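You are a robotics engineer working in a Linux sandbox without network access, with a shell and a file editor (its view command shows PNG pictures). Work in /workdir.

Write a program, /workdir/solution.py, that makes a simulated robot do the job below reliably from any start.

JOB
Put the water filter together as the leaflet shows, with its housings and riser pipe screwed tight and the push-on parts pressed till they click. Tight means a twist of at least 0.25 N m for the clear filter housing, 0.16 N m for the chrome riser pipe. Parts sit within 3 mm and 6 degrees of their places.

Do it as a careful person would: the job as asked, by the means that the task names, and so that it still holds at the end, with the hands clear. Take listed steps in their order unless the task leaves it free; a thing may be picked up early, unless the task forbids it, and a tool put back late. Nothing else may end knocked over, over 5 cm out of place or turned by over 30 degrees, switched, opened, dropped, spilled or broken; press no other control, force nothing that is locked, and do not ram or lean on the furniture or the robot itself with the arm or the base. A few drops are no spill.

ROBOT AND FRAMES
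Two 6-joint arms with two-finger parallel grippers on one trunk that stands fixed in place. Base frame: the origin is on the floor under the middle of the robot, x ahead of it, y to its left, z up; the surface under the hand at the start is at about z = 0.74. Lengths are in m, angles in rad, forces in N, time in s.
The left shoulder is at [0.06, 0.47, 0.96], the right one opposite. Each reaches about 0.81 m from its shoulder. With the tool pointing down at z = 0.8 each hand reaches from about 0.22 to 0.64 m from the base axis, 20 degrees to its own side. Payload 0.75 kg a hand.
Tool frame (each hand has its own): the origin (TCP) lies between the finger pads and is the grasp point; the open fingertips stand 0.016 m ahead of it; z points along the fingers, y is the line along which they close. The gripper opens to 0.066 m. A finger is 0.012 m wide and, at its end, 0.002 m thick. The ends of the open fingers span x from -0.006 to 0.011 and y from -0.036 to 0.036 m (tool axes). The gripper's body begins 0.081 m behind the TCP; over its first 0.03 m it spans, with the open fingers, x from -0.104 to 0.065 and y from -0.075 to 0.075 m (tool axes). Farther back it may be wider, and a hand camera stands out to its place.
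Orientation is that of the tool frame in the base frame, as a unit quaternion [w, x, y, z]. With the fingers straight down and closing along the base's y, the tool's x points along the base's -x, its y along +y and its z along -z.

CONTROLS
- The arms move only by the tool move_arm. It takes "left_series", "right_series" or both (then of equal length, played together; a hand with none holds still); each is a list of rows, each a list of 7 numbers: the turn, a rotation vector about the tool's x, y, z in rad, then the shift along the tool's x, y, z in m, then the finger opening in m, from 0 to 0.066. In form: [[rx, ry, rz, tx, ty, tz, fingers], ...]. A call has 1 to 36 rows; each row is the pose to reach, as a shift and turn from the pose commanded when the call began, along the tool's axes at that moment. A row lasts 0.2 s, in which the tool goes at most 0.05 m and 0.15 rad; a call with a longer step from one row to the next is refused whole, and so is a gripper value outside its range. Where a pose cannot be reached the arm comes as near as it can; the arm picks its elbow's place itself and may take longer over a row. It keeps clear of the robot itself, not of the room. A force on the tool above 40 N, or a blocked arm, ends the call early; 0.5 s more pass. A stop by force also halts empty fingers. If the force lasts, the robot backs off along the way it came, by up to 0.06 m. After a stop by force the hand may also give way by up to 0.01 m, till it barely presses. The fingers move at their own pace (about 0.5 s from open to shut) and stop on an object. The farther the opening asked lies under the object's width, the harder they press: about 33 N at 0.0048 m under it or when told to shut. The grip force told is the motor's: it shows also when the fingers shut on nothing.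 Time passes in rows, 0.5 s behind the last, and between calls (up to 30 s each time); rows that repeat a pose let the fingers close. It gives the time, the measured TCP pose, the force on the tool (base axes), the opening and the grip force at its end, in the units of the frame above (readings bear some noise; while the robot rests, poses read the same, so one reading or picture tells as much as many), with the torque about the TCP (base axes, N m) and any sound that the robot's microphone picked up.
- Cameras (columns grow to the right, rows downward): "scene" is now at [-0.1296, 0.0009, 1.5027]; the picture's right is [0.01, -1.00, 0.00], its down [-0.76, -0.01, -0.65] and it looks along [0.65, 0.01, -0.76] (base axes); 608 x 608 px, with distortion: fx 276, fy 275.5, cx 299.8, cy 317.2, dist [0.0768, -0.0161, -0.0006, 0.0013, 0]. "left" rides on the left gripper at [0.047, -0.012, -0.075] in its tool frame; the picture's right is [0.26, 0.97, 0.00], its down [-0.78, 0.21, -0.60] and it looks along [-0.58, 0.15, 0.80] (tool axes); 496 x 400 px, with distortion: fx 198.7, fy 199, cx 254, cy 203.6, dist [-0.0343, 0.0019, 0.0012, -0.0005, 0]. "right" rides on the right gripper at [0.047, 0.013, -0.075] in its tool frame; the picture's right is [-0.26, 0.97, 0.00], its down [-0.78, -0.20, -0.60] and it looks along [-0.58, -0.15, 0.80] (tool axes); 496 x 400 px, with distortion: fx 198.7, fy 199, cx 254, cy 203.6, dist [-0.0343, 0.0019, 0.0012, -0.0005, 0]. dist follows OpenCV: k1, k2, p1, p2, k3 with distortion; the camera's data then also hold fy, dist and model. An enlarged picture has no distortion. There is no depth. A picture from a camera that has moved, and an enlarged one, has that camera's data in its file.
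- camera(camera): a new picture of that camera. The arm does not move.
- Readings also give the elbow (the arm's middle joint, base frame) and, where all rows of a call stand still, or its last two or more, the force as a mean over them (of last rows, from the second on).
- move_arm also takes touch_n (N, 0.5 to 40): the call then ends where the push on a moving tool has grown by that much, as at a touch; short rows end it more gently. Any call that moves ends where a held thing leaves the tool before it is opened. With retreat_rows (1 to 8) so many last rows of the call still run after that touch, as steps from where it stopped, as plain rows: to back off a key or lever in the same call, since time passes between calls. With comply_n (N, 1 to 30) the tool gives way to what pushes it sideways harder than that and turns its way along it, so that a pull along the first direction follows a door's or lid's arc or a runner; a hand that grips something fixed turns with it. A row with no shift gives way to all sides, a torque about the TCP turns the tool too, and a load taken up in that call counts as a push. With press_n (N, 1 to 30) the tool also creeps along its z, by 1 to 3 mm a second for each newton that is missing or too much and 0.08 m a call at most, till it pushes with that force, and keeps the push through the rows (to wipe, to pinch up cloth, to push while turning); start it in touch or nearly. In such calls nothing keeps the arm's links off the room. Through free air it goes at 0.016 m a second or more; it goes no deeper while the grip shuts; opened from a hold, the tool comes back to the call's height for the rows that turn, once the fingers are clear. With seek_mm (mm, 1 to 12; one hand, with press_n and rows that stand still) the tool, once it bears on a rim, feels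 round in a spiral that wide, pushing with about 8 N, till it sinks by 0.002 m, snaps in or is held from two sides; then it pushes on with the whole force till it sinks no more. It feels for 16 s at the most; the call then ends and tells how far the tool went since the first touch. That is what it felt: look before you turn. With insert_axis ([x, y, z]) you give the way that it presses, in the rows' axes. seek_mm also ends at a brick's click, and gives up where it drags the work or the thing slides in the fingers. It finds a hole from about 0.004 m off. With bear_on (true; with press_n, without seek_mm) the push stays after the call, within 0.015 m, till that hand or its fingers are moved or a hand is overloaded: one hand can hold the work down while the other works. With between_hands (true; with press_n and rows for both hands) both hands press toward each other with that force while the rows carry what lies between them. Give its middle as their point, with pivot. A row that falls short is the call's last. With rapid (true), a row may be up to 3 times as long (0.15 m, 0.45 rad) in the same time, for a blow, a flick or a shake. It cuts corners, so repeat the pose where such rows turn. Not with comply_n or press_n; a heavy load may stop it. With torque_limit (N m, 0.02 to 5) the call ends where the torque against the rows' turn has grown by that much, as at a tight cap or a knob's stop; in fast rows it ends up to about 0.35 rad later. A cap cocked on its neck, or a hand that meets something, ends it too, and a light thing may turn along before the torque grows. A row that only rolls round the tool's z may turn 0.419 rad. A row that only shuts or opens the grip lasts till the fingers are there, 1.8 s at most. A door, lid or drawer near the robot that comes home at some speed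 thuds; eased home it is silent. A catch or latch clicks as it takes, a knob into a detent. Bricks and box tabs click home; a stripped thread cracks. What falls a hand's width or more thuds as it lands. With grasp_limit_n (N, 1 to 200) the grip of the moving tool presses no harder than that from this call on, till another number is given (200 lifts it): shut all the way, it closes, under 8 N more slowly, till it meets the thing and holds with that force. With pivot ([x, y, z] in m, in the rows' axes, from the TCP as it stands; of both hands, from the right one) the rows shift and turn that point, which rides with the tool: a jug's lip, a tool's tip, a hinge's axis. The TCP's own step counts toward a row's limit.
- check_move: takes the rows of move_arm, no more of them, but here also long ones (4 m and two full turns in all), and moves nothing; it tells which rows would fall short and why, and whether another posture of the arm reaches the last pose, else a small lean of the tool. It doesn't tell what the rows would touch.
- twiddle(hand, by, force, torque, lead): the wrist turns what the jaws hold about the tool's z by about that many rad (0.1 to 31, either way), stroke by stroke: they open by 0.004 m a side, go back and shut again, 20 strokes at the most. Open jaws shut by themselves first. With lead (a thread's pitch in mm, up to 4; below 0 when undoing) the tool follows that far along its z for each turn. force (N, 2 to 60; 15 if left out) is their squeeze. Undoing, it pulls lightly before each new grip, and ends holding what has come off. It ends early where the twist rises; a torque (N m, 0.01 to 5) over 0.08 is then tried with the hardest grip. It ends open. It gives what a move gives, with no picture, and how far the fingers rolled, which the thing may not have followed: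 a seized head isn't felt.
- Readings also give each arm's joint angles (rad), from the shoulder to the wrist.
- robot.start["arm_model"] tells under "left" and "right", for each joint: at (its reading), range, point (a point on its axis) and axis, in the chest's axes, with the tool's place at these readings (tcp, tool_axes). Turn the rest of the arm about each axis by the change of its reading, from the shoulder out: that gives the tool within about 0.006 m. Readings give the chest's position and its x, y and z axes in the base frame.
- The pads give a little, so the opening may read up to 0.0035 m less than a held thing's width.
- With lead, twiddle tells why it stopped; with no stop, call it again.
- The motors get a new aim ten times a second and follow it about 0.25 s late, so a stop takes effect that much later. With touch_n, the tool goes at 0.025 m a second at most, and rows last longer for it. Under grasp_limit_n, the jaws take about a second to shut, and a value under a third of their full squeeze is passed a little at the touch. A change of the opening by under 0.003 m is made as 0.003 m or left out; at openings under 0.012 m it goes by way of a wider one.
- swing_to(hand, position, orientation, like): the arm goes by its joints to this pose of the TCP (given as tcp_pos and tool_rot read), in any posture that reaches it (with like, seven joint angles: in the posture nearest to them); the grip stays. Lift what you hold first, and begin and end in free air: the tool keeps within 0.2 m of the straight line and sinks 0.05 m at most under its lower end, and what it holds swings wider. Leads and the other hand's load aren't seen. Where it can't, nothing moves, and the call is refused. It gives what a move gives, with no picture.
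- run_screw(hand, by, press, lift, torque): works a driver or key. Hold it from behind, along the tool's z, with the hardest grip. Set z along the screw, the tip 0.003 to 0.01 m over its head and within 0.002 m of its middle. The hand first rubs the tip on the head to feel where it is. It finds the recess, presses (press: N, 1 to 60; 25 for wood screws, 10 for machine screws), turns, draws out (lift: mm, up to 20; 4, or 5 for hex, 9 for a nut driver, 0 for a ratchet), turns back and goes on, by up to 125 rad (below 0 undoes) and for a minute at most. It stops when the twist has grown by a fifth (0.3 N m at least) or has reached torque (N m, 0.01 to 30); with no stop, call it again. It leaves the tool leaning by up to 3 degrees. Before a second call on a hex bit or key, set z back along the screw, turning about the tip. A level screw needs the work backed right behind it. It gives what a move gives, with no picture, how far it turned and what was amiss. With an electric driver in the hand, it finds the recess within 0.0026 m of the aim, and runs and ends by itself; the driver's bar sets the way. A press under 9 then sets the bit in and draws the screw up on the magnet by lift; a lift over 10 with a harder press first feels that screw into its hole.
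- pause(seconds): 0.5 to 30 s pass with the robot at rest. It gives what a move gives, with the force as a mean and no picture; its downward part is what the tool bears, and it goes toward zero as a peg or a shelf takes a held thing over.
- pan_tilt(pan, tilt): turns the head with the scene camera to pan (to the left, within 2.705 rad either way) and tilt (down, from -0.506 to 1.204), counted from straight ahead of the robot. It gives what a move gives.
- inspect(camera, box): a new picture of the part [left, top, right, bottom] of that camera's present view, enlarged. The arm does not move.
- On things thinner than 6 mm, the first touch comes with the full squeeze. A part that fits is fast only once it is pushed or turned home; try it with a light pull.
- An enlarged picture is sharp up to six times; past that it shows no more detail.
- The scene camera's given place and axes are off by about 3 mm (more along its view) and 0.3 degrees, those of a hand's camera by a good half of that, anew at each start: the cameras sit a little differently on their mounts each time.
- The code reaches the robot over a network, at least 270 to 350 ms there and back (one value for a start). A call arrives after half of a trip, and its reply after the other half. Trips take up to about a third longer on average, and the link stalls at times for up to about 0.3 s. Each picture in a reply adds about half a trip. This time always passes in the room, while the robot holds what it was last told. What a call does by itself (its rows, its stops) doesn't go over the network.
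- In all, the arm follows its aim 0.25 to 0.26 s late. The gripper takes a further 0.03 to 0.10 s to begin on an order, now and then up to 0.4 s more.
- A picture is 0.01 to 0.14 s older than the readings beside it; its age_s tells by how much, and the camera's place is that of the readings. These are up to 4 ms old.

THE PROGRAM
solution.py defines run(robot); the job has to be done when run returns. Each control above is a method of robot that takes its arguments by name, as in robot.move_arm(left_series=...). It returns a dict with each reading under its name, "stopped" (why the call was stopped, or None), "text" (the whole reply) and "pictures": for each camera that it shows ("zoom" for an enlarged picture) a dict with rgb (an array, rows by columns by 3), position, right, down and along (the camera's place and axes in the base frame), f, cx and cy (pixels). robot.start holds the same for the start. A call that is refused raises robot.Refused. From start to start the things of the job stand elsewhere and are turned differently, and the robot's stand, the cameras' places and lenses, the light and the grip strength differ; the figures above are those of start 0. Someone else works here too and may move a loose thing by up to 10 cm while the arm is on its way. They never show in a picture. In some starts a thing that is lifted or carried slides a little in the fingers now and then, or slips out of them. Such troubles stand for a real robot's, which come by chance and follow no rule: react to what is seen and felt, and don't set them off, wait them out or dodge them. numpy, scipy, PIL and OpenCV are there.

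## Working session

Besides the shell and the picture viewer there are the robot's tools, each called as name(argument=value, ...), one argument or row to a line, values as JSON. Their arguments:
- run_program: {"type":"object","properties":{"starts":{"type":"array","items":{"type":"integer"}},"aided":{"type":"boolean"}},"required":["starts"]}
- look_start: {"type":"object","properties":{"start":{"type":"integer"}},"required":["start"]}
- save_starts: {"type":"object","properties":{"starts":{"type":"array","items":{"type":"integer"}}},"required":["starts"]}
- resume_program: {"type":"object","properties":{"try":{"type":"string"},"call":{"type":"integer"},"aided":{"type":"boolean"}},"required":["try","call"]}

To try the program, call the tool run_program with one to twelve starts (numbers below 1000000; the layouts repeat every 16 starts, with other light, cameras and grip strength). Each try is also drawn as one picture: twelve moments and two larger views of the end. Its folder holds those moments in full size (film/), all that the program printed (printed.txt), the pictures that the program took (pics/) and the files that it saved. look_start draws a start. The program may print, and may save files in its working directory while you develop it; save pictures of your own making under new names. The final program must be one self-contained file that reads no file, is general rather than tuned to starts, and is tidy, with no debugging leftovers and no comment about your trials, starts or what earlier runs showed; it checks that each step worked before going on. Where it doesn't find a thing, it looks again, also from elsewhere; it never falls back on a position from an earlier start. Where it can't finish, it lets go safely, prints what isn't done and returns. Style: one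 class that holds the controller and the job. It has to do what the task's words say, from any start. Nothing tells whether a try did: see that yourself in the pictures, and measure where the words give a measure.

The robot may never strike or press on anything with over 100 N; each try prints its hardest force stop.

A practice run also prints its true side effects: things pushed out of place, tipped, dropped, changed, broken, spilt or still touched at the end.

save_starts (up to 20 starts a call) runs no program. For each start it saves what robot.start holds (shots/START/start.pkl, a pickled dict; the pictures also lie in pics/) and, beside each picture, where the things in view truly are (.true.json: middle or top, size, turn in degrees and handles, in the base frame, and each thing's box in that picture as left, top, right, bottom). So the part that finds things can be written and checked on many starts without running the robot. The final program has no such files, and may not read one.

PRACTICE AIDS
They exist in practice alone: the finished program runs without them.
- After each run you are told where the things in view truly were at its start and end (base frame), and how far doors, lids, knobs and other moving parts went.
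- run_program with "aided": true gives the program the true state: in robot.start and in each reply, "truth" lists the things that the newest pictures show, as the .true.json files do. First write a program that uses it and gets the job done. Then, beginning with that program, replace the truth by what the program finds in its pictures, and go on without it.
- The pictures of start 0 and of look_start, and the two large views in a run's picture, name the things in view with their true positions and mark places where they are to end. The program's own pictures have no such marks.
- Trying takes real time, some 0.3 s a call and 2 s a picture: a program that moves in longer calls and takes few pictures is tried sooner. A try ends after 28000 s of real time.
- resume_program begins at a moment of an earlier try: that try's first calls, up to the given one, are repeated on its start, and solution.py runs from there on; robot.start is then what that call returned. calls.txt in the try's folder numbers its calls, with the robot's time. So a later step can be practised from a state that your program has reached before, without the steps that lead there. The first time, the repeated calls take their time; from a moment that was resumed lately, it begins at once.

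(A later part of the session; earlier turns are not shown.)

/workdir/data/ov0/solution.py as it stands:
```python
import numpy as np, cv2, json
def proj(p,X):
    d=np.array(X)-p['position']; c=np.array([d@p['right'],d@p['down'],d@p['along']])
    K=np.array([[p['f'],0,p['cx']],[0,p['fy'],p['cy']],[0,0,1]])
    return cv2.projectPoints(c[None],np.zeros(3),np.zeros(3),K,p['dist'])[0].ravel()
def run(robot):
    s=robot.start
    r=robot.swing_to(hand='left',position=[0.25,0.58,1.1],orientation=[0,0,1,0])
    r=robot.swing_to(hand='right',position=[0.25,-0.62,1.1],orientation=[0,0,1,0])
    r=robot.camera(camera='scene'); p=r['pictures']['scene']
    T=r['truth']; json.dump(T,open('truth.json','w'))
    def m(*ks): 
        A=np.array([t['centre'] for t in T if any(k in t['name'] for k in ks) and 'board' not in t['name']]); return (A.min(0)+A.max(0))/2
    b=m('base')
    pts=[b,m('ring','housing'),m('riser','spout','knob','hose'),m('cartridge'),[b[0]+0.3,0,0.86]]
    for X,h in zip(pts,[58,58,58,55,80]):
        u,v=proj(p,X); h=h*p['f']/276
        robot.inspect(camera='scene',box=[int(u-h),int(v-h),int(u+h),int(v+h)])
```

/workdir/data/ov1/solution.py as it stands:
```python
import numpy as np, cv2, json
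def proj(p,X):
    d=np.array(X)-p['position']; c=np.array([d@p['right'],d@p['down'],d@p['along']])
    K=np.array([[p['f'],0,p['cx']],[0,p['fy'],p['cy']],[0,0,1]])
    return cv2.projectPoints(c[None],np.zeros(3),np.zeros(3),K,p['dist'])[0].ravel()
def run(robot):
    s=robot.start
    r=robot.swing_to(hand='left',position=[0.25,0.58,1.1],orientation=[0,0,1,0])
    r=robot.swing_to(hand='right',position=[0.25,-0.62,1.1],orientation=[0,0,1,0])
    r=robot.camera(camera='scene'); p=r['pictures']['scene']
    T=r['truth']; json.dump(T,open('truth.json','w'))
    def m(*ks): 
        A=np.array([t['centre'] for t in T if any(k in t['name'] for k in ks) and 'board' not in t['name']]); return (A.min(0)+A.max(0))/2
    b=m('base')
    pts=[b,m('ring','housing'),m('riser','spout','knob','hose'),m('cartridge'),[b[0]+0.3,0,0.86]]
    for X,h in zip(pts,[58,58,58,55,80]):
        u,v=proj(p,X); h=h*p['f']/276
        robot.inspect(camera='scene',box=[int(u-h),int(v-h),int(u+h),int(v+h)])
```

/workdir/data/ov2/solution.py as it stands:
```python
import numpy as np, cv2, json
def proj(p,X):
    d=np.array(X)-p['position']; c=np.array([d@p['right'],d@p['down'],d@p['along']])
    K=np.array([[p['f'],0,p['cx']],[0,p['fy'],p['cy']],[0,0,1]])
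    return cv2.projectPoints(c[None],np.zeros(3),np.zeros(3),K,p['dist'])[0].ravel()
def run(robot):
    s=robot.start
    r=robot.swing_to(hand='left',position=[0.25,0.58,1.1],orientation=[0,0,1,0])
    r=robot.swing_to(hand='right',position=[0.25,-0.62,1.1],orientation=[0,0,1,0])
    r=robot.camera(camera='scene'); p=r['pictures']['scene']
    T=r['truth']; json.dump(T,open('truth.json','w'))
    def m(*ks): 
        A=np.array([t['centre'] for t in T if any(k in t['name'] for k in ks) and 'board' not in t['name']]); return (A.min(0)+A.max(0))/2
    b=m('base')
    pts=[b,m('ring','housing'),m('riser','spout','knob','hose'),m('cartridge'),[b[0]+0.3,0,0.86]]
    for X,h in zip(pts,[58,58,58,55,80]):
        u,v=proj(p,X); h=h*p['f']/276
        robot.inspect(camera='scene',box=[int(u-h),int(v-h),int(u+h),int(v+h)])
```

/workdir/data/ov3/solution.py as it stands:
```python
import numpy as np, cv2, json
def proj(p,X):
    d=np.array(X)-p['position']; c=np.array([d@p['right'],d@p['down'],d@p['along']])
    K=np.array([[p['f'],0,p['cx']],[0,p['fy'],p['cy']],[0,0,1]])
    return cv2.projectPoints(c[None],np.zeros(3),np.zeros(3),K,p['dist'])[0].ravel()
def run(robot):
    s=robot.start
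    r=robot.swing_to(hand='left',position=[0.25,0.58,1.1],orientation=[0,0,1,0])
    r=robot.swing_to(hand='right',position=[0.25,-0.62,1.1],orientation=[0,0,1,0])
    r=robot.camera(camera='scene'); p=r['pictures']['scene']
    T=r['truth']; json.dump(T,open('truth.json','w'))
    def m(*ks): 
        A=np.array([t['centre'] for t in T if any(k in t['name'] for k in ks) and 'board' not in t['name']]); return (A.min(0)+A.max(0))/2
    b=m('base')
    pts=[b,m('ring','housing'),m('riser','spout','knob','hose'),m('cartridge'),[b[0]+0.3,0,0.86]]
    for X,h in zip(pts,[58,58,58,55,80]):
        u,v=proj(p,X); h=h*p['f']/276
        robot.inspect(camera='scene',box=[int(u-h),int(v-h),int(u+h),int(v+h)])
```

run_program(
  starts=[125,126,127,128,129,130,132,136,140,147],
)

```text
start 125: the program ran to its end; ended at 1894 s after 1076 calls; force stops 0; side effects: none; picture: runs/067_start125/film.png
truly, at the start (base frame, m): white filter base middle [0.437, 0.008, 0.764], turned 147.0 degrees; red seal ring middle [0.365, 0.361, 0.757], turned 95.0 degrees; white sediment cartridge middle [0.741, -0.304, 0.78], turned -41.0 degrees; red seal ring middle [0.371, 0.284, 0.757], turned 95.0 degrees; black carbon cartridge middle [0.522, -0.293, 0.788], turned 120.0 degrees; red seal ring middle [0.377, 0.206, 0.757], turned 95.0 degrees; green mineral cartridge middle [0.561, -0.211, 0.788], turned -80.0 degrees; clear filter housing middle [0.471, 0.369, 0.774], turned -46.0 degrees; clear filter housing middle [0.501, 0.294, 0.793], turned 95.0 degrees; clear filter housing middle [0.507, 0.216, 0.793], turned 95.0 degrees; chrome riser pipe middle [0.553, -0.387, 0.759], turned -41.0 degrees; chrome swivel spout middle [0.417, -0.347, 0.757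], turned 138.0 degrees; blue tap knob middle [0.391, -0.215, 0.756], turned -137.0 degrees; orange hose connector middle [0.332, -0.145, 0.749], turned 103.0 degrees; green housing board middle [0.441, 0.289, 0.747], turned -85.0 degrees; beige cartridge board middle [0.437, -0.279, 0.751], turned -90.0 degrees
truly, at the end (base frame, m): white filter base middle [0.436, 0.01, 0.764], turned 146.0 degrees; red seal ring middle [0.372, 0.055, 0.772], turned -62.0 degrees; white sediment cartridge middle [0.5, -0.033, 0.81], turned -45.0 degrees; red seal ring middle [0.437, 0.01, 0.772], turned 16.0 degrees; black carbon cartridge middle [0.435, 0.01, 0.81], turned 70.0 degrees; red seal ring middle [0.5, -0.034, 0.772], turned 26.0 degrees; green mineral cartridge middle [0.372, 0.054, 0.81], turned -68.0 degrees; clear filter housing middle [0.371, 0.054, 0.819], turned 71.0 degrees; clear filter housing middle [0.436, 0.01, 0.819], turned -20.0 degrees; clear filter housing middle [0.5, -0.034, 0.819], turned -32.0 degrees; chrome riser pipe middle [0.321, 0.087, 0.814], turned 145.0 degrees; chrome swivel spout middle [0.335, 0.107, 0.865], turned 146.0 degrees; blue tap knob middle [0.321, 0.087, 0.882], turned 174.0 degrees; orange hose connector middle [0.548, -0.066, 0.794], turned -46.0 degrees
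The water filter is assembled.

start 126: the program ran to its end; ended at 1952 s after 1179 calls; force stops 0; side effects: none; picture: runs/067_start126/film.png
truly, at the start (base frame, m): white filter base middle [0.441, -0.03, 0.764], turned 170.0 degrees; red seal ring middle [0.331, 0.45, 0.757], turned 79.0 degrees; white sediment cartridge middle [0.562, -0.151, 0.78], turned -37.0 degrees; red seal ring middle [0.317, 0.373, 0.757], turned 79.0 degrees; black carbon cartridge middle [0.585, -0.208, 0.78], turned 54.0 degrees; red seal ring middle [0.303, 0.297, 0.757], turned 79.0 degrees; green mineral cartridge middle [0.513, -0.274, 0.788], turned 108.0 degrees; clear filter housing middle [0.418, 0.416, 0.774], turned -123.0 degrees; clear filter housing middle [0.445, 0.35, 0.793], turned 79.0 degrees; clear filter housing middle [0.431, 0.273, 0.793], turned 79.0 degrees; chrome riser pipe middle [0.43, -0.269, 0.759], turned -32.0 degrees; chrome swivel spout middle [0.435, -0.352, 0.757], turned 174.0 degrees; blue tap knob middle [0.423, -0.399, 0.756], turned -81.0 degrees; orange hose connector middle [0.318, -0.291, 0.757], turned 44.0 degrees; beige cartridge board middle [0.388, -0.309, 0.751], turned -90.0 degrees; green housing board middle [0.386, 0.361, 0.747], turned -101.0 degrees
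truly, at the end (base frame, m): white filter base middle [0.44, -0.002, 0.764], turned 159.0 degrees; red seal ring middle [0.513, -0.029, 0.772], turned -76.0 degrees; white sediment cartridge middle [0.513, -0.03, 0.81], turned -3.0 degrees; red seal ring middle [0.441, -0.002, 0.772], turned -47.0 degrees; black carbon cartridge middle [0.441, -0.001, 0.81], turned -33.0 degrees; red seal ring middle [0.368, 0.026, 0.772], turned -151.0 degrees; green mineral cartridge middle [0.368, 0.026, 0.81], turned 132.0 degrees; clear filter housing middle [0.368, 0.027, 0.819], turned -161.0 degrees; clear filter housing middle [0.44, -0.002, 0.819], turned -64.0 degrees; clear filter housing middle [0.513, -0.03, 0.819], turned -60.0 degrees; chrome riser pipe middle [0.312, 0.048, 0.814], turned 154.0 degrees; chrome swivel spout middle [0.321, 0.071, 0.865], turned 159.0 degrees; blue tap knob middle [0.312, 0.048, 0.882], turned -100.0 degrees; green housing board middle [0.386, 0.361, 0.747], turned -101.0 degrees
The water filter is assembled.

start 127: the program ran to its end; ended at 2035 s after 1069 calls; force stops 0; side effects: none; picture: runs/067_start127/film.png
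truly, at the start (base frame, m): white filter base middle [0.454, 0.082, 0.764], turned 76.0 degrees; red seal ring middle [0.375, 0.463, 0.757], turned 90.0 degrees; white sediment cartridge middle [0.622, -0.123, 0.78], turned -87.0 degrees; red seal ring middle [0.375, 0.385, 0.757], turned 90.0 degrees; black carbon cartridge middle [0.536, -0.289, 0.788], turned 83.0 degrees; red seal ring middle [0.375, 0.307, 0.757], turned 90.0 degrees; green mineral cartridge middle [0.723, -0.222, 0.78], turned -40.0 degrees; clear filter housing middle [0.505, 0.463, 0.793], turned 90.0 degrees; clear filter housing middle [0.466, 0.389, 0.774], turned 57.0 degrees; clear filter housing middle [0.505, 0.307, 0.793], turned 90.0 degrees; chrome riser pipe middle [0.474, -0.169, 0.759], turned -131.0 degrees; chrome swivel spout middle [0.323, -0.32, 0.758], turned 86.0 degrees; blue tap knob middle [0.38, -0.259, 0.756], turned 56.0 degrees; orange hose connector middle [0.437, -0.287, 0.757], turned 143.0 degrees; beige cartridge board middle [0.43, -0.23, 0.751], turned -94.0 degrees; green housing board middle [0.445, 0.385, 0.747], turned -90.0 degrees
truly, at the end (base frame, m): white filter base middle [0.452, 0.083, 0.764], turned 76.0 degrees; red seal ring middle [0.471, 0.159, 0.772], turned 148.0 degrees; white sediment cartridge middle [0.434, 0.008, 0.81], turned -4.0 degrees; red seal ring middle [0.433, 0.008, 0.772], turned 45.0 degrees; black carbon cartridge middle [0.453, 0.083, 0.81], turned 82.0 degrees; red seal ring middle [0.453, 0.083, 0.772], turned -1.0 degrees; green mineral cartridge middle [0.471, 0.159, 0.81], turned 33.0 degrees; clear filter housing middle [0.452, 0.083, 0.819], turned -5.0 degrees; clear filter housing middle [0.471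, 0.159, 0.819], turned 54.0 degrees; clear filter housing middle [0.434, 0.007, 0.819], turned 7.0 degrees; chrome riser pipe middle [0.486, 0.217, 0.814], turned -46.0 degrees; chrome swivel spout middle [0.509, 0.211, 0.865], turned 75.0 degrees; blue tap knob middle [0.486, 0.217, 0.882], turned -26.0 degrees; orange hose connector middle [0.42, -0.049, 0.794], turned -57.0 degrees
Trying again: the right arm fell short.
The water filter is assembled.

start 128: the program ran to its end; ended at 1949 s after 1094 calls; force stops 0; side effects: none; picture: runs/067_start128/film.png
truly, at the start (base frame, m): white filter base middle [0.436, 0.074, 0.764], turned -168.0 degrees; red seal ring middle [0.362, 0.417, 0.757], turned 101.0 degrees; white sediment cartridge middle [0.511, -0.276, 0.788], turned 48.0 degrees; red seal ring middle [0.377, 0.34, 0.757], turned 101.0 degrees; black carbon cartridge middle [0.573, -0.324, 0.788], turned 89.0 degrees; red seal ring middle [0.391, 0.264, 0.757], turned 101.0 degrees; green mineral cartridge middle [0.632, -0.122, 0.78], turned 44.0 degrees; clear filter housing middle [0.457, 0.421, 0.774], turned -16.0 degrees; clear filter housing middle [0.505, 0.364, 0.793], turned 101.0 degrees; clear filter housing middle [0.481, 0.295, 0.774], turned 90.0 degrees; chrome riser pipe middle [0.441, -0.253, 0.759], turned -98.0 degrees; chrome swivel spout middle [0.387, -0.354, 0.757], turned -108.0 degrees; blue tap knob middle [0.47, -0.336, 0.756], turned 129.0 degrees; orange hose connector middle [0.49, -0.22, 0.757], turned 30.0 degrees; beige cartridge board middle [0.445, -0.275, 0.751], turned -90.0 degrees; green housing board middle [0.446, 0.353, 0.747], turned -79.0 degrees
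truly, at the end (base frame, m): white filter base middle [0.433, 0.085, 0.764], turned -163.0 degrees; red seal ring middle [0.358, 0.064, 0.772], turned -76.0 degrees; white sediment cartridge middle [0.508, 0.109, 0.81], turned 171.0 degrees; red seal ring middle [0.432, 0.086, 0.772], turned -30.0 degrees; black carbon cartridge middle [0.433, 0.085, 0.81], turned 61.0 degrees; red seal ring middle [0.507, 0.108, 0.772], turned 22.0 degrees; green mineral cartridge middle [0.359, 0.063, 0.81], turned 32.0 degrees; clear filter housing middle [0.433, 0.085, 0.819], turned 61.0 degrees; clear filter housing middle [0.507, 0.108, 0.819], turned 52.0 degrees; clear filter housing middle [0.358, 0.063, 0.819], turned -137.0 degrees; chrome riser pipe middle [0.301, 0.045, 0.814], turned -87.0 degrees; chrome swivel spout middle [0.294, 0.068, 0.865], turned -162.0 degrees; blue tap knob middle [0.301, 0.045, 0.882], turned 148.0 degrees; orange hose connector middle [0.563, 0.125, 0.794], turned 89.0 degrees
The water filter is assembled.

start 129: the program ran to its end; ended at 3586 s after 1761 calls; force stops 0; side effects: none; picture: runs/067_start129/film.png
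truly, at the start (base frame, m): white filter base middle [0.467, -0.016, 0.764], turned -135.0 degrees; red seal ring middle [0.321, 0.396, 0.757], turned 83.0 degrees; white sediment cartridge middle [0.503, -0.252, 0.788], turned 8.0 degrees; red seal ring middle [0.312, 0.318, 0.757], turned 83.0 degrees; black carbon cartridge middle [0.521, -0.413, 0.788], turned 126.0 degrees; red seal ring middle [0.303, 0.241, 0.757], turned 83.0 degrees; green mineral cartridge middle [0.568, -0.279, 0.78], turned 73.0 degrees; clear filter housing middle [0.45, 0.381, 0.793], turned 83.0 degrees; clear filter housing middle [0.441, 0.303, 0.793], turned 83.0 degrees; clear filter housing middle [0.432, 0.226, 0.793], turned 83.0 degrees; chrome riser pipe middle [0.281, -0.374, 0.759], turned 74.0 degrees; chrome swivel spout middle [0.316, -0.474, 0.749], turned 27.0 degrees; blue tap knob middle [0.442, -0.231, 0.756], turned -51.0 degrees; orange hose connector middle [0.426, -0.477, 0.749], turned 134.0 degrees; green housing board middle [0.381, 0.31, 0.747], turned -97.0 degrees; beige cartridge board middle [0.399, -0.324, 0.751], turned -91.0 degrees
truly, at the end (base frame, m): white filter base middle [0.462, -0.011, 0.764], turned -132.0 degrees; red seal ring middle [0.463, -0.011, 0.772], turned -21.0 degrees; white sediment cartridge middle [0.515, 0.047, 0.81], turned 115.0 degrees; red seal ring middle [0.515, 0.046, 0.772], turned -6.0 degrees; black carbon cartridge middle [0.462, -0.011, 0.81], turned 114.0 degrees; red seal ring middle [0.409, -0.069, 0.772], turned 24.0 degrees; green mineral cartridge middle [0.409, -0.069, 0.81], turned -13.0 degrees; clear filter housing middle [0.515, 0.047, 0.819], turned 23.0 degrees; clear filter housing middle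 [0.41, -0.069, 0.819], turned 157.0 degrees; clear filter housing middle [0.462, -0.011, 0.819], turned -9.0 degrees; chrome riser pipe middle [0.369, -0.113, 0.814], turned -46.0 degrees; chrome swivel spout middle [0.354, -0.092, 0.866], turned -135.0 degrees; blue tap knob middle [0.442, -0.231, 0.756], turned -51.0 degrees; orange hose connector middle [0.554, 0.09, 0.794], turned -119.0 degrees
Trying again: stopped in row 12 (left hand): the held thing left the tool; the commanded pose is now the measured one.
Trying again: the spout isn't on its seat.
Trying again: the spout isn't found.
Trying again: the spout isn't found.
Trying again: the spout isn't found.
Trying again: the spout isn't found.
Trying again: the spout isn't found.
Trying again: the spout isn't found.
Trying again: the spout isn't found.
Trying again: the spout isn't found.
Trying again: the spout isn't found.
Trying again: the spout isn't found.
Trying again: the spout isn't found.
Trying again: the spout isn't found.
Trying again: the spout isn't found.
Trying again: the spout isn't found.
Not fitted: spout, knob.

start 130: the program ran to its end; ended at 2508 s after 1469 calls; force stops 1, the hardest at 40 N; side effects: none; picture: runs/067_start130/film.png
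truly, at the start (base frame, m): white filter base middle [0.521, -0.017, 0.764], turned -5.0 degrees; red seal ring middle [0.426, 0.35, 0.757], turned 85.0 degrees; white sediment cartridge middle [0.563, -0.3, 0.788], turned -119.0 degrees; red seal ring middle [0.419, 0.273, 0.757], turned 85.0 degrees; black carbon cartridge middle [0.611, -0.398, 0.788], turned 16.0 degrees; red seal ring middle [0.412, 0.195, 0.757], turned 85.0 degrees; green mineral cartridge middle [0.672, -0.162, 0.78], turned 89.0 degrees; clear filter housing middle [0.555, 0.338, 0.793], turned 85.0 degrees; clear filter housing middle [0.548, 0.261, 0.793], turned 85.0 degrees; clear filter housing middle [0.501, 0.203, 0.774], turned 35.0 degrees; chrome riser pipe middle [0.516, -0.36, 0.759], turned -17.0 degrees; chrome swivel spout middle [0.334, -0.276, 0.754], turned 158.0 degrees; blue tap knob middle [0.434, -0.231, 0.756], turned 99.0 degrees; orange hose connector middle [0.374, -0.242, 0.757], turned -100.0 degrees; beige cartridge board middle [0.495, -0.325, 0.751], turned -90.0 degrees; green housing board middle [0.488, 0.266, 0.747], turned -95.0 degrees
truly, at the end (base frame, m): white filter base middle [0.499, -0.049, 0.764], turned -38.0 degrees; red seal ring middle [0.437, -0.002, 0.772], turned 49.0 degrees; white sediment cartridge middle [0.437, -0.001, 0.81], turned -142.0 degrees; red seal ring middle [0.561, -0.097, 0.772], turned 147.0 degrees; black carbon cartridge middle [0.499, -0.049, 0.81], turned 23.0 degrees; red seal ring middle [0.499, -0.049, 0.772], turned 27.0 degrees; green mineral cartridge middle [0.561, -0.097, 0.81], turned 67.0 degrees; clear filter housing middle [0.499, -0.049, 0.819], turned 85.0 degrees; clear filter housing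 middle [0.437, -0.001, 0.819], turned 27.0 degrees; clear filter housing middle [0.561, -0.097, 0.819], turned -120.0 degrees; chrome riser pipe middle [0.608, -0.134, 0.814], turned -108.0 degrees; chrome swivel spout middle [0.593, -0.153, 0.865], turned -38.0 degrees; blue tap knob middle [0.608, -0.134, 0.882], turned 18.0 degrees; orange hose connector middle [0.391, 0.034, 0.794], turned 4.0 degrees
Trying again: stopped in row 1 (right hand): the force on the tool passed its limit at 40 N (the readings are from after the stop); the commanded pose is now the measured one.
Trying again: the housing isn't where it was.
The water filter is assembled.

start 132: the program ran to its end; ended at 1986 s after 1155 calls; force stops 0; side effects: none; picture: runs/067_start132/film.png
truly, at the start (base frame, m): white filter base middle [0.535, -0.057, 0.764], turned -168.0 degrees; red seal ring middle [0.398, 0.327, 0.757], turned 90.0 degrees; white sediment cartridge middle [0.566, -0.345, 0.788], turned -151.0 degrees; red seal ring middle [0.398, 0.249, 0.757], turned 90.0 degrees; black carbon cartridge middle [0.608, -0.468, 0.788], turned -157.0 degrees; red seal ring middle [0.399, 0.171, 0.757], turned 90.0 degrees; green mineral cartridge middle [0.681, -0.245, 0.78], turned 32.0 degrees; clear filter housing middle [0.528, 0.328, 0.793], turned 90.0 degrees; clear filter housing middle [0.528, 0.25, 0.793], turned 90.0 degrees; clear filter housing middle [0.529, 0.172, 0.793], turned 90.0 degrees; chrome riser pipe middle [0.517, -0.285, 0.761], turned 74.0 degrees; chrome swivel spout middle [0.489, -0.456, 0.757], turned 164.0 degrees; blue tap knob middle [0.372, -0.392, 0.756], turned 168.0 degrees; orange hose connector middle [0.446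, -0.384, 0.757], turned -71.0 degrees; beige cartridge board middle [0.49, -0.372, 0.751], turned -92.0 degrees; green housing board middle [0.468, 0.249, 0.747], turned -90.0 degrees
truly, at the end (base frame, m): white filter base middle [0.51, 0.001, 0.764], turned -144.0 degrees; red seal ring middle [0.573, 0.047, 0.772], turned 42.0 degrees; white sediment cartridge middle [0.573, 0.047, 0.81], turned -39.0 degrees; red seal ring middle [0.448, -0.046, 0.772], turned 55.0 degrees; black carbon cartridge middle [0.51, 0.001, 0.81], turned -166.0 degrees; red seal ring middle [0.51, 0.001, 0.772], turned 32.0 degrees; green mineral cartridge middle [0.447, -0.045, 0.81], turned 9.0 degrees; clear filter housing middle [0.51, 0.001, 0.819], turned -178.0 degrees; clear filter housing middle [0.447, -0.045, 0.819], turned -7.0 degrees; clear filter housing middle [0.572, 0.047, 0.819], turned -14.0 degrees; chrome riser pipe middle [0.399, -0.081, 0.814], turned 163.0 degrees; chrome swivel spout middle [0.384, -0.062, 0.865], turned -143.0 degrees; blue tap knob middle [0.399, -0.081, 0.882], turned 69.0 degrees; orange hose connector middle [0.619, 0.082, 0.794], turned 78.0 degrees
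The water filter is assembled.

start 136: the program ran to its end; ended at 1990 s after 1179 calls; force stops 0; side effects: none; picture: runs/067_start136/film.png
truly, at the start (base frame, m): white filter base middle [0.48, -0.066, 0.764], turned 160.0 degrees; red seal ring middle [0.38, 0.377, 0.757], turned 82.0 degrees; white sediment cartridge middle [0.704, -0.374, 0.78], turned 69.0 degrees; red seal ring middle [0.369, 0.3, 0.757], turned 82.0 degrees; black carbon cartridge middle [0.629, -0.218, 0.78], turned -23.0 degrees; red seal ring middle [0.359, 0.223, 0.757], turned 82.0 degrees; green mineral cartridge middle [0.654, -0.293, 0.754], turned 95.0 degrees; clear filter housing middle [0.509, 0.36, 0.793], turned 82.0 degrees; clear filter housing middle [0.452, 0.294, 0.774], turned 1.0 degrees; clear filter housing middle [0.487, 0.205, 0.793], turned 82.0 degrees; chrome riser pipe middle [0.476, -0.257, 0.759], turned -146.0 degrees; chrome swivel spout middle [0.404, -0.383, 0.757], turned 97.0 degrees; blue tap knob middle [0.362, -0.278, 0.756], turned 11.0 degrees; orange hose connector middle [0.317, -0.401, 0.757], turned 137.0 degrees; green housing board middle [0.439, 0.291, 0.747], turned -98.0 degrees; beige cartridge board middle [0.445, -0.325, 0.751], turned -90.0 degrees
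truly, at the end (base frame, m): white filter base middle [0.478, -0.069, 0.764], turned 161.0 degrees; red seal ring middle [0.552, -0.096, 0.772], turned -17.0 degrees; white sediment cartridge middle [0.552, -0.094, 0.81], turned 65.0 degrees; red seal ring middle [0.479, -0.07, 0.772], turned -22.0 degrees; black carbon cartridge middle [0.479, -0.069, 0.81], turned -41.0 degrees; red seal ring middle [0.405, -0.043, 0.772], turned 69.0 degrees; green mineral cartridge middle [0.405, -0.043, 0.81], turned -49.0 degrees; clear filter housing middle [0.478, -0.069, 0.819], turned -30.0 degrees; clear filter housing middle [0.552, -0.095, 0.819], turned 93.0 degrees; clear filter housing middle [0.405, -0.043, 0.819], turned -22.0 degrees; chrome riser pipe middle [0.348, -0.024, 0.814], turned 176.0 degrees; chrome swivel spout middle [0.356, -0.001, 0.865], turned 161.0 degrees; blue tap knob middle [0.348, -0.023, 0.882], turned 51.0 degrees
The water filter is assembled.

start 140: the program ran to its end; ended at 1976 s after 1117 calls; force stops 0; side effects: none; picture: runs/067_start140/film.png
truly, at the start (base frame, m): white filter base middle [0.476, -0.03, 0.764], turned 163.0 degrees; red seal ring middle [0.35, 0.333, 0.757], turned 100.0 degrees; white sediment cartridge middle [0.692, -0.312, 0.78], turned -151.0 degrees; red seal ring middle [0.364, 0.256, 0.757], turned 100.0 degrees; black carbon cartridge middle [0.541, -0.25, 0.788], turned 48.0 degrees; red seal ring middle [0.378, 0.179, 0.757], turned 100.0 degrees; green mineral cartridge middle [0.648, -0.245, 0.78], turned 109.0 degrees; clear filter housing middle [0.478, 0.355, 0.793], turned 100.0 degrees; clear filter housing middle [0.492, 0.279, 0.793], turned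 100.0 degrees; clear filter housing middle [0.471, 0.2, 0.774], turned 150.0 degrees; chrome riser pipe middle [0.316, -0.272, 0.759], turned -55.0 degrees; chrome swivel spout middle [0.46, -0.366, 0.757], turned 81.0 degrees; blue tap knob middle [0.37, -0.215, 0.756], turned -42.0 degrees; orange hose connector middle [0.457, -0.427, 0.76], turned -57.0 degrees; green housing board middle [0.433, 0.268, 0.747], turned -80.0 degrees; beige cartridge board middle [0.415, -0.31, 0.751], turned -87.0 degrees
truly, at the end (base frame, m): white filter base middle [0.475, -0.034, 0.764], turned 163.0 degrees; red seal ring middle [0.548, -0.057, 0.772], turned 22.0 degrees; white sediment cartridge middle [0.549, -0.057, 0.81], turned -123.0 degrees; red seal ring middle [0.475, -0.034, 0.772], turned 49.0 degrees; black carbon cartridge middle [0.474, -0.033, 0.81], turned 90.0 degrees; red seal ring middle [0.4, -0.009, 0.772], turned 6.0 degrees; green mineral cartridge middle [0.4, -0.01, 0.81], turned 90.0 degrees; clear filter housing middle [0.475, -0.034, 0.819], turned 167.0 degrees; clear filter housing middle [0.4, -0.01, 0.819], turned -10.0 degrees; clear filter housing middle [0.549, -0.057, 0.819], turned -87.0 degrees; chrome riser pipe middle [0.343, 0.007, 0.814], turned 179.0 degrees; chrome swivel spout middle [0.35, 0.031, 0.865], turned 163.0 degrees; blue tap knob middle [0.343, 0.007, 0.882], turned -33.0 degrees
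The water filter is assembled.

start 147: the program ran to its end; ended at 2356 s after 1321 calls; force stops 0; side effects: none; picture: runs/067_start147/film.png
truly, at the start (base frame, m): white filter base middle [0.57, -0.076, 0.764], turned 25.0 degrees; red seal ring middle [0.496, 0.364, 0.757], turned 78.0 degrees; white sediment cartridge middle [0.674, -0.413, 0.788], turned -72.0 degrees; red seal ring middle [0.479, 0.288, 0.757], turned 78.0 degrees; black carbon cartridge middle [0.811, -0.379, 0.78], turned -66.0 degrees; red seal ring middle [0.463, 0.211, 0.757], turned 78.0 degrees; green mineral cartridge middle [0.665, -0.344, 0.788], turned 172.0 degrees; clear filter housing middle [0.608, 0.352, 0.776], turned -76.0 degrees; clear filter housing middle [0.606, 0.26, 0.793], turned 78.0 degrees; clear filter housing middle [0.565, 0.195, 0.774], turned 15.0 degrees; chrome riser pipe middle [0.51, -0.252, 0.759], turned 135.0 degrees; chrome swivel spout middle [0.431, -0.435, 0.758], turned -137.0 degrees; blue tap knob middle [0.48, -0.32, 0.756], turned 158.0 degrees; orange hose connector middle [0.605, -0.361, 0.757], turned 47.0 degrees
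truly, at the end (base frame, m): white filter base middle [0.506, -0.001, 0.764], turned 61.0 degrees; red seal ring middle [0.505, -0.001, 0.772], turned -57.0 degrees; white sediment cartridge middle [0.468, -0.069, 0.81], turned -11.0 degrees; red seal ring middle [0.544, 0.068, 0.772], turned -23.0 degrees; black carbon cartridge middle [0.506, 0.0, 0.81], turned -78.0 degrees; red seal ring middle [0.469, -0.069, 0.772], turned 25.0 degrees; green mineral cartridge middle [0.545, 0.067, 0.81], turned -82.0 degrees; clear filter housing middle [0.468, -0.069, 0.819], turned 136.0 degrees; clear filter housing middle [0.506, -0.001, 0.819], turned 1.0 degrees; clear filter housing middle [0.544, 0.067, 0.819], turned 114.0 degrees; chrome riser pipe middle [0.574, 0.119, 0.814], turned 105.0 degrees; chrome swivel spout middle [0.595, 0.108, 0.865], turned 61.0 degrees; blue tap knob middle [0.574, 0.119, 0.882], turned 90.0 degrees; orange hose connector middle [0.44, -0.12, 0.794], turned -157.0 degrees
Trying again: the riser has swung round in the fingers.
Trying again: the riser has swung round in the fingers.
Trying again: the knob isn't where it was.
The water filter is assembled.
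```

```bash
cd /workdir && cmp solution.py bak/solution_067.py && echo same; python tmp/vv.py "[conn('runs/067_start126',.44,-.002,159),conn('runs/067_start136',.478,-.069,161),conn('runs/067_start140',.475,-.034,163)]"; cat tmp/vv.py; wc -l prog/*.py solution.py
```

```text
same
import json,glob,cv2,numpy as np,os,sys
def crops(d,p,n,hand,rad,red=150):
    out=[]
    fs=sorted(glob.glob(d+'/pics/*.json'),key=lambda f:int(os.path.basename(f).split('_')[0]))
    for f in fs[::-1]:
        c=json.load(open(f))
        if 'position' not in c or (hand and c['position'][2]>1.4): continue
        v=p-np.array(c['position']); z=v@c['along']
        if z<.03: continue
        u=np.array([v@c['right'],v@c['down']])/z*c['f']+[c['cx'],c['cy']]
        im=cv2.imread(f[:-5]+'.png'); h,w=im.shape[:2]; r=rad*c['f']/z
        if not(r*.5<u[0]<w-r*.5 and r*.5<u[1]<h-r*.5) or r<35: continue
        s=100/r; o=cv2.warpAffine(im,np.array([[s,0,100-s*u[0]],[0,s,100-s*u[1]]]),(200,200))
        hsv=cv2.cvtColor(o,cv2.COLOR_BGR2HSV)
        if (((hsv[...,0]<13)|(hsv[...,0]>170))&(hsv[...,1]>170)&(hsv[...,2]>60)).sum()<red or (not red and np.median(hsv[50:150,50:150,2])<80): continue
        cv2.putText(o,d[-3:]+':'+os.path.basename(f)[:-9],(2,14),0,.5,(0,0,255),1); out.append(o)
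        if len(out)==n: break
    return np.hstack(out+[np.zeros((200,200,3),np.uint8)]*(n-len(out)))
def conn(d,x,y,a):
    a=np.radians(a); p=np.array([x-.136*np.cos(a),y-.136*np.sin(a),.79]); return np.hstack([crops(d,p,3,True,.04),crops(d,p,2,False,.04,0)])
def ring(d,x,y): return crops(d,np.array([x,y,.775]),5,False,.04)
cv2.imwrite('tmp/v.png',np.vstack(eval(sys.argv[1])))
   250 prog/a_geometry.py
   156 prog/b_shapes.py
   199 prog/c_vision.py
   222 prog/d_survey.py
   134 prog/e_grasps.py
  1013 prog/f_job.py
   164 prog/z_dev.py
  1974 solution.py
  4112 total
```

View /workdir/tmp/v.png

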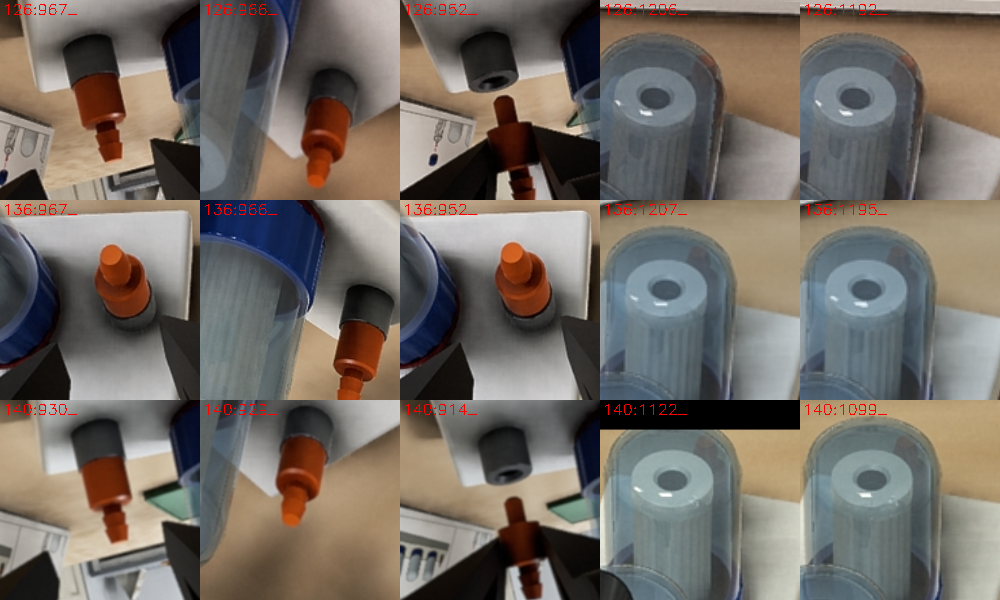

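```bash
cd /workdir && cat tmp/cs.sh; cat tmp/pv.py; cat runs/067_start129/printed.txt | head -40; wc -l runs/067_start129/calls.txt; grep -n -i "click" runs/067_start129/calls.txt | cut -c1-200 | tail; ls runs/067_start129
```

```text
awk '{if (NR%100==1) printf "\n%4d ", NR; printf "%s", ($4=="inspect"?"i":($4=="swing_to"?"S":"."))}' /workdir/runs/$1/calls.txt; echo
import sys,glob,os,cv2,numpy as np
# pv.py run from to : pictures by call number
run=sys.argv[1]; F=sorted(glob.glob('/workdir/runs/%s/pics/*_zoom.png'%run),key=lambda f:int(os.path.basename(f).split('_')[0]))
Z=dict(zip([int(l.split()[0]) for l in open('/workdir/runs/%s/calls.txt'%run) if 'inspect' in l],F))
want=[n for n in Z if any(int(a.split('-')[0])<=n<=int(a.split('-')[-1]) for a in sys.argv[2:])]
ims=[]
for n in want:
    im=cv2.imread(Z[n]); s=380/max(im.shape[:2]); im=cv2.resize(im,None,fx=s,fy=s,interpolation=cv2.INTER_AREA); c=np.zeros((380,380,3),np.uint8); c[:im.shape[0],:im.shape[1]]=im; cv2.putText(c,str(n),(4,18),0,.6,(0,0,255),2); ims.append(c)
ims+=[np.zeros_like(ims[0])]*(-len(ims)%4)
cv2.imwrite('/workdir/tmp/m.png',np.vstack([np.hstack(ims[i:i+4]) for i in range(0,len(ims),4)]))
Trying again: stopped in row 12 (left hand): the held thing left the tool; the commanded pose is now the measured one.
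Trying again: the spout isn't on its seat.
Trying again: the spout isn't found.
Trying again: the spout isn't found.
Trying again: the spout isn't found.
Trying again: the spout isn't found.
Trying again: the spout isn't found.
Trying again: the spout isn't found.
Trying again: the spout isn't found.
Trying again: the spout isn't found.
Trying again: the spout isn't found.
Trying again: the spout isn't found.
Trying again: the spout isn't found.
Trying again: the spout isn't found.
Trying again: the spout isn't found.
Trying again: the spout isn't found.
Not fitted: spout, knob.
1761 runs/067_start129/calls.txt
calls.txt
film
film.png
pics
printed.txt
solution.py
```

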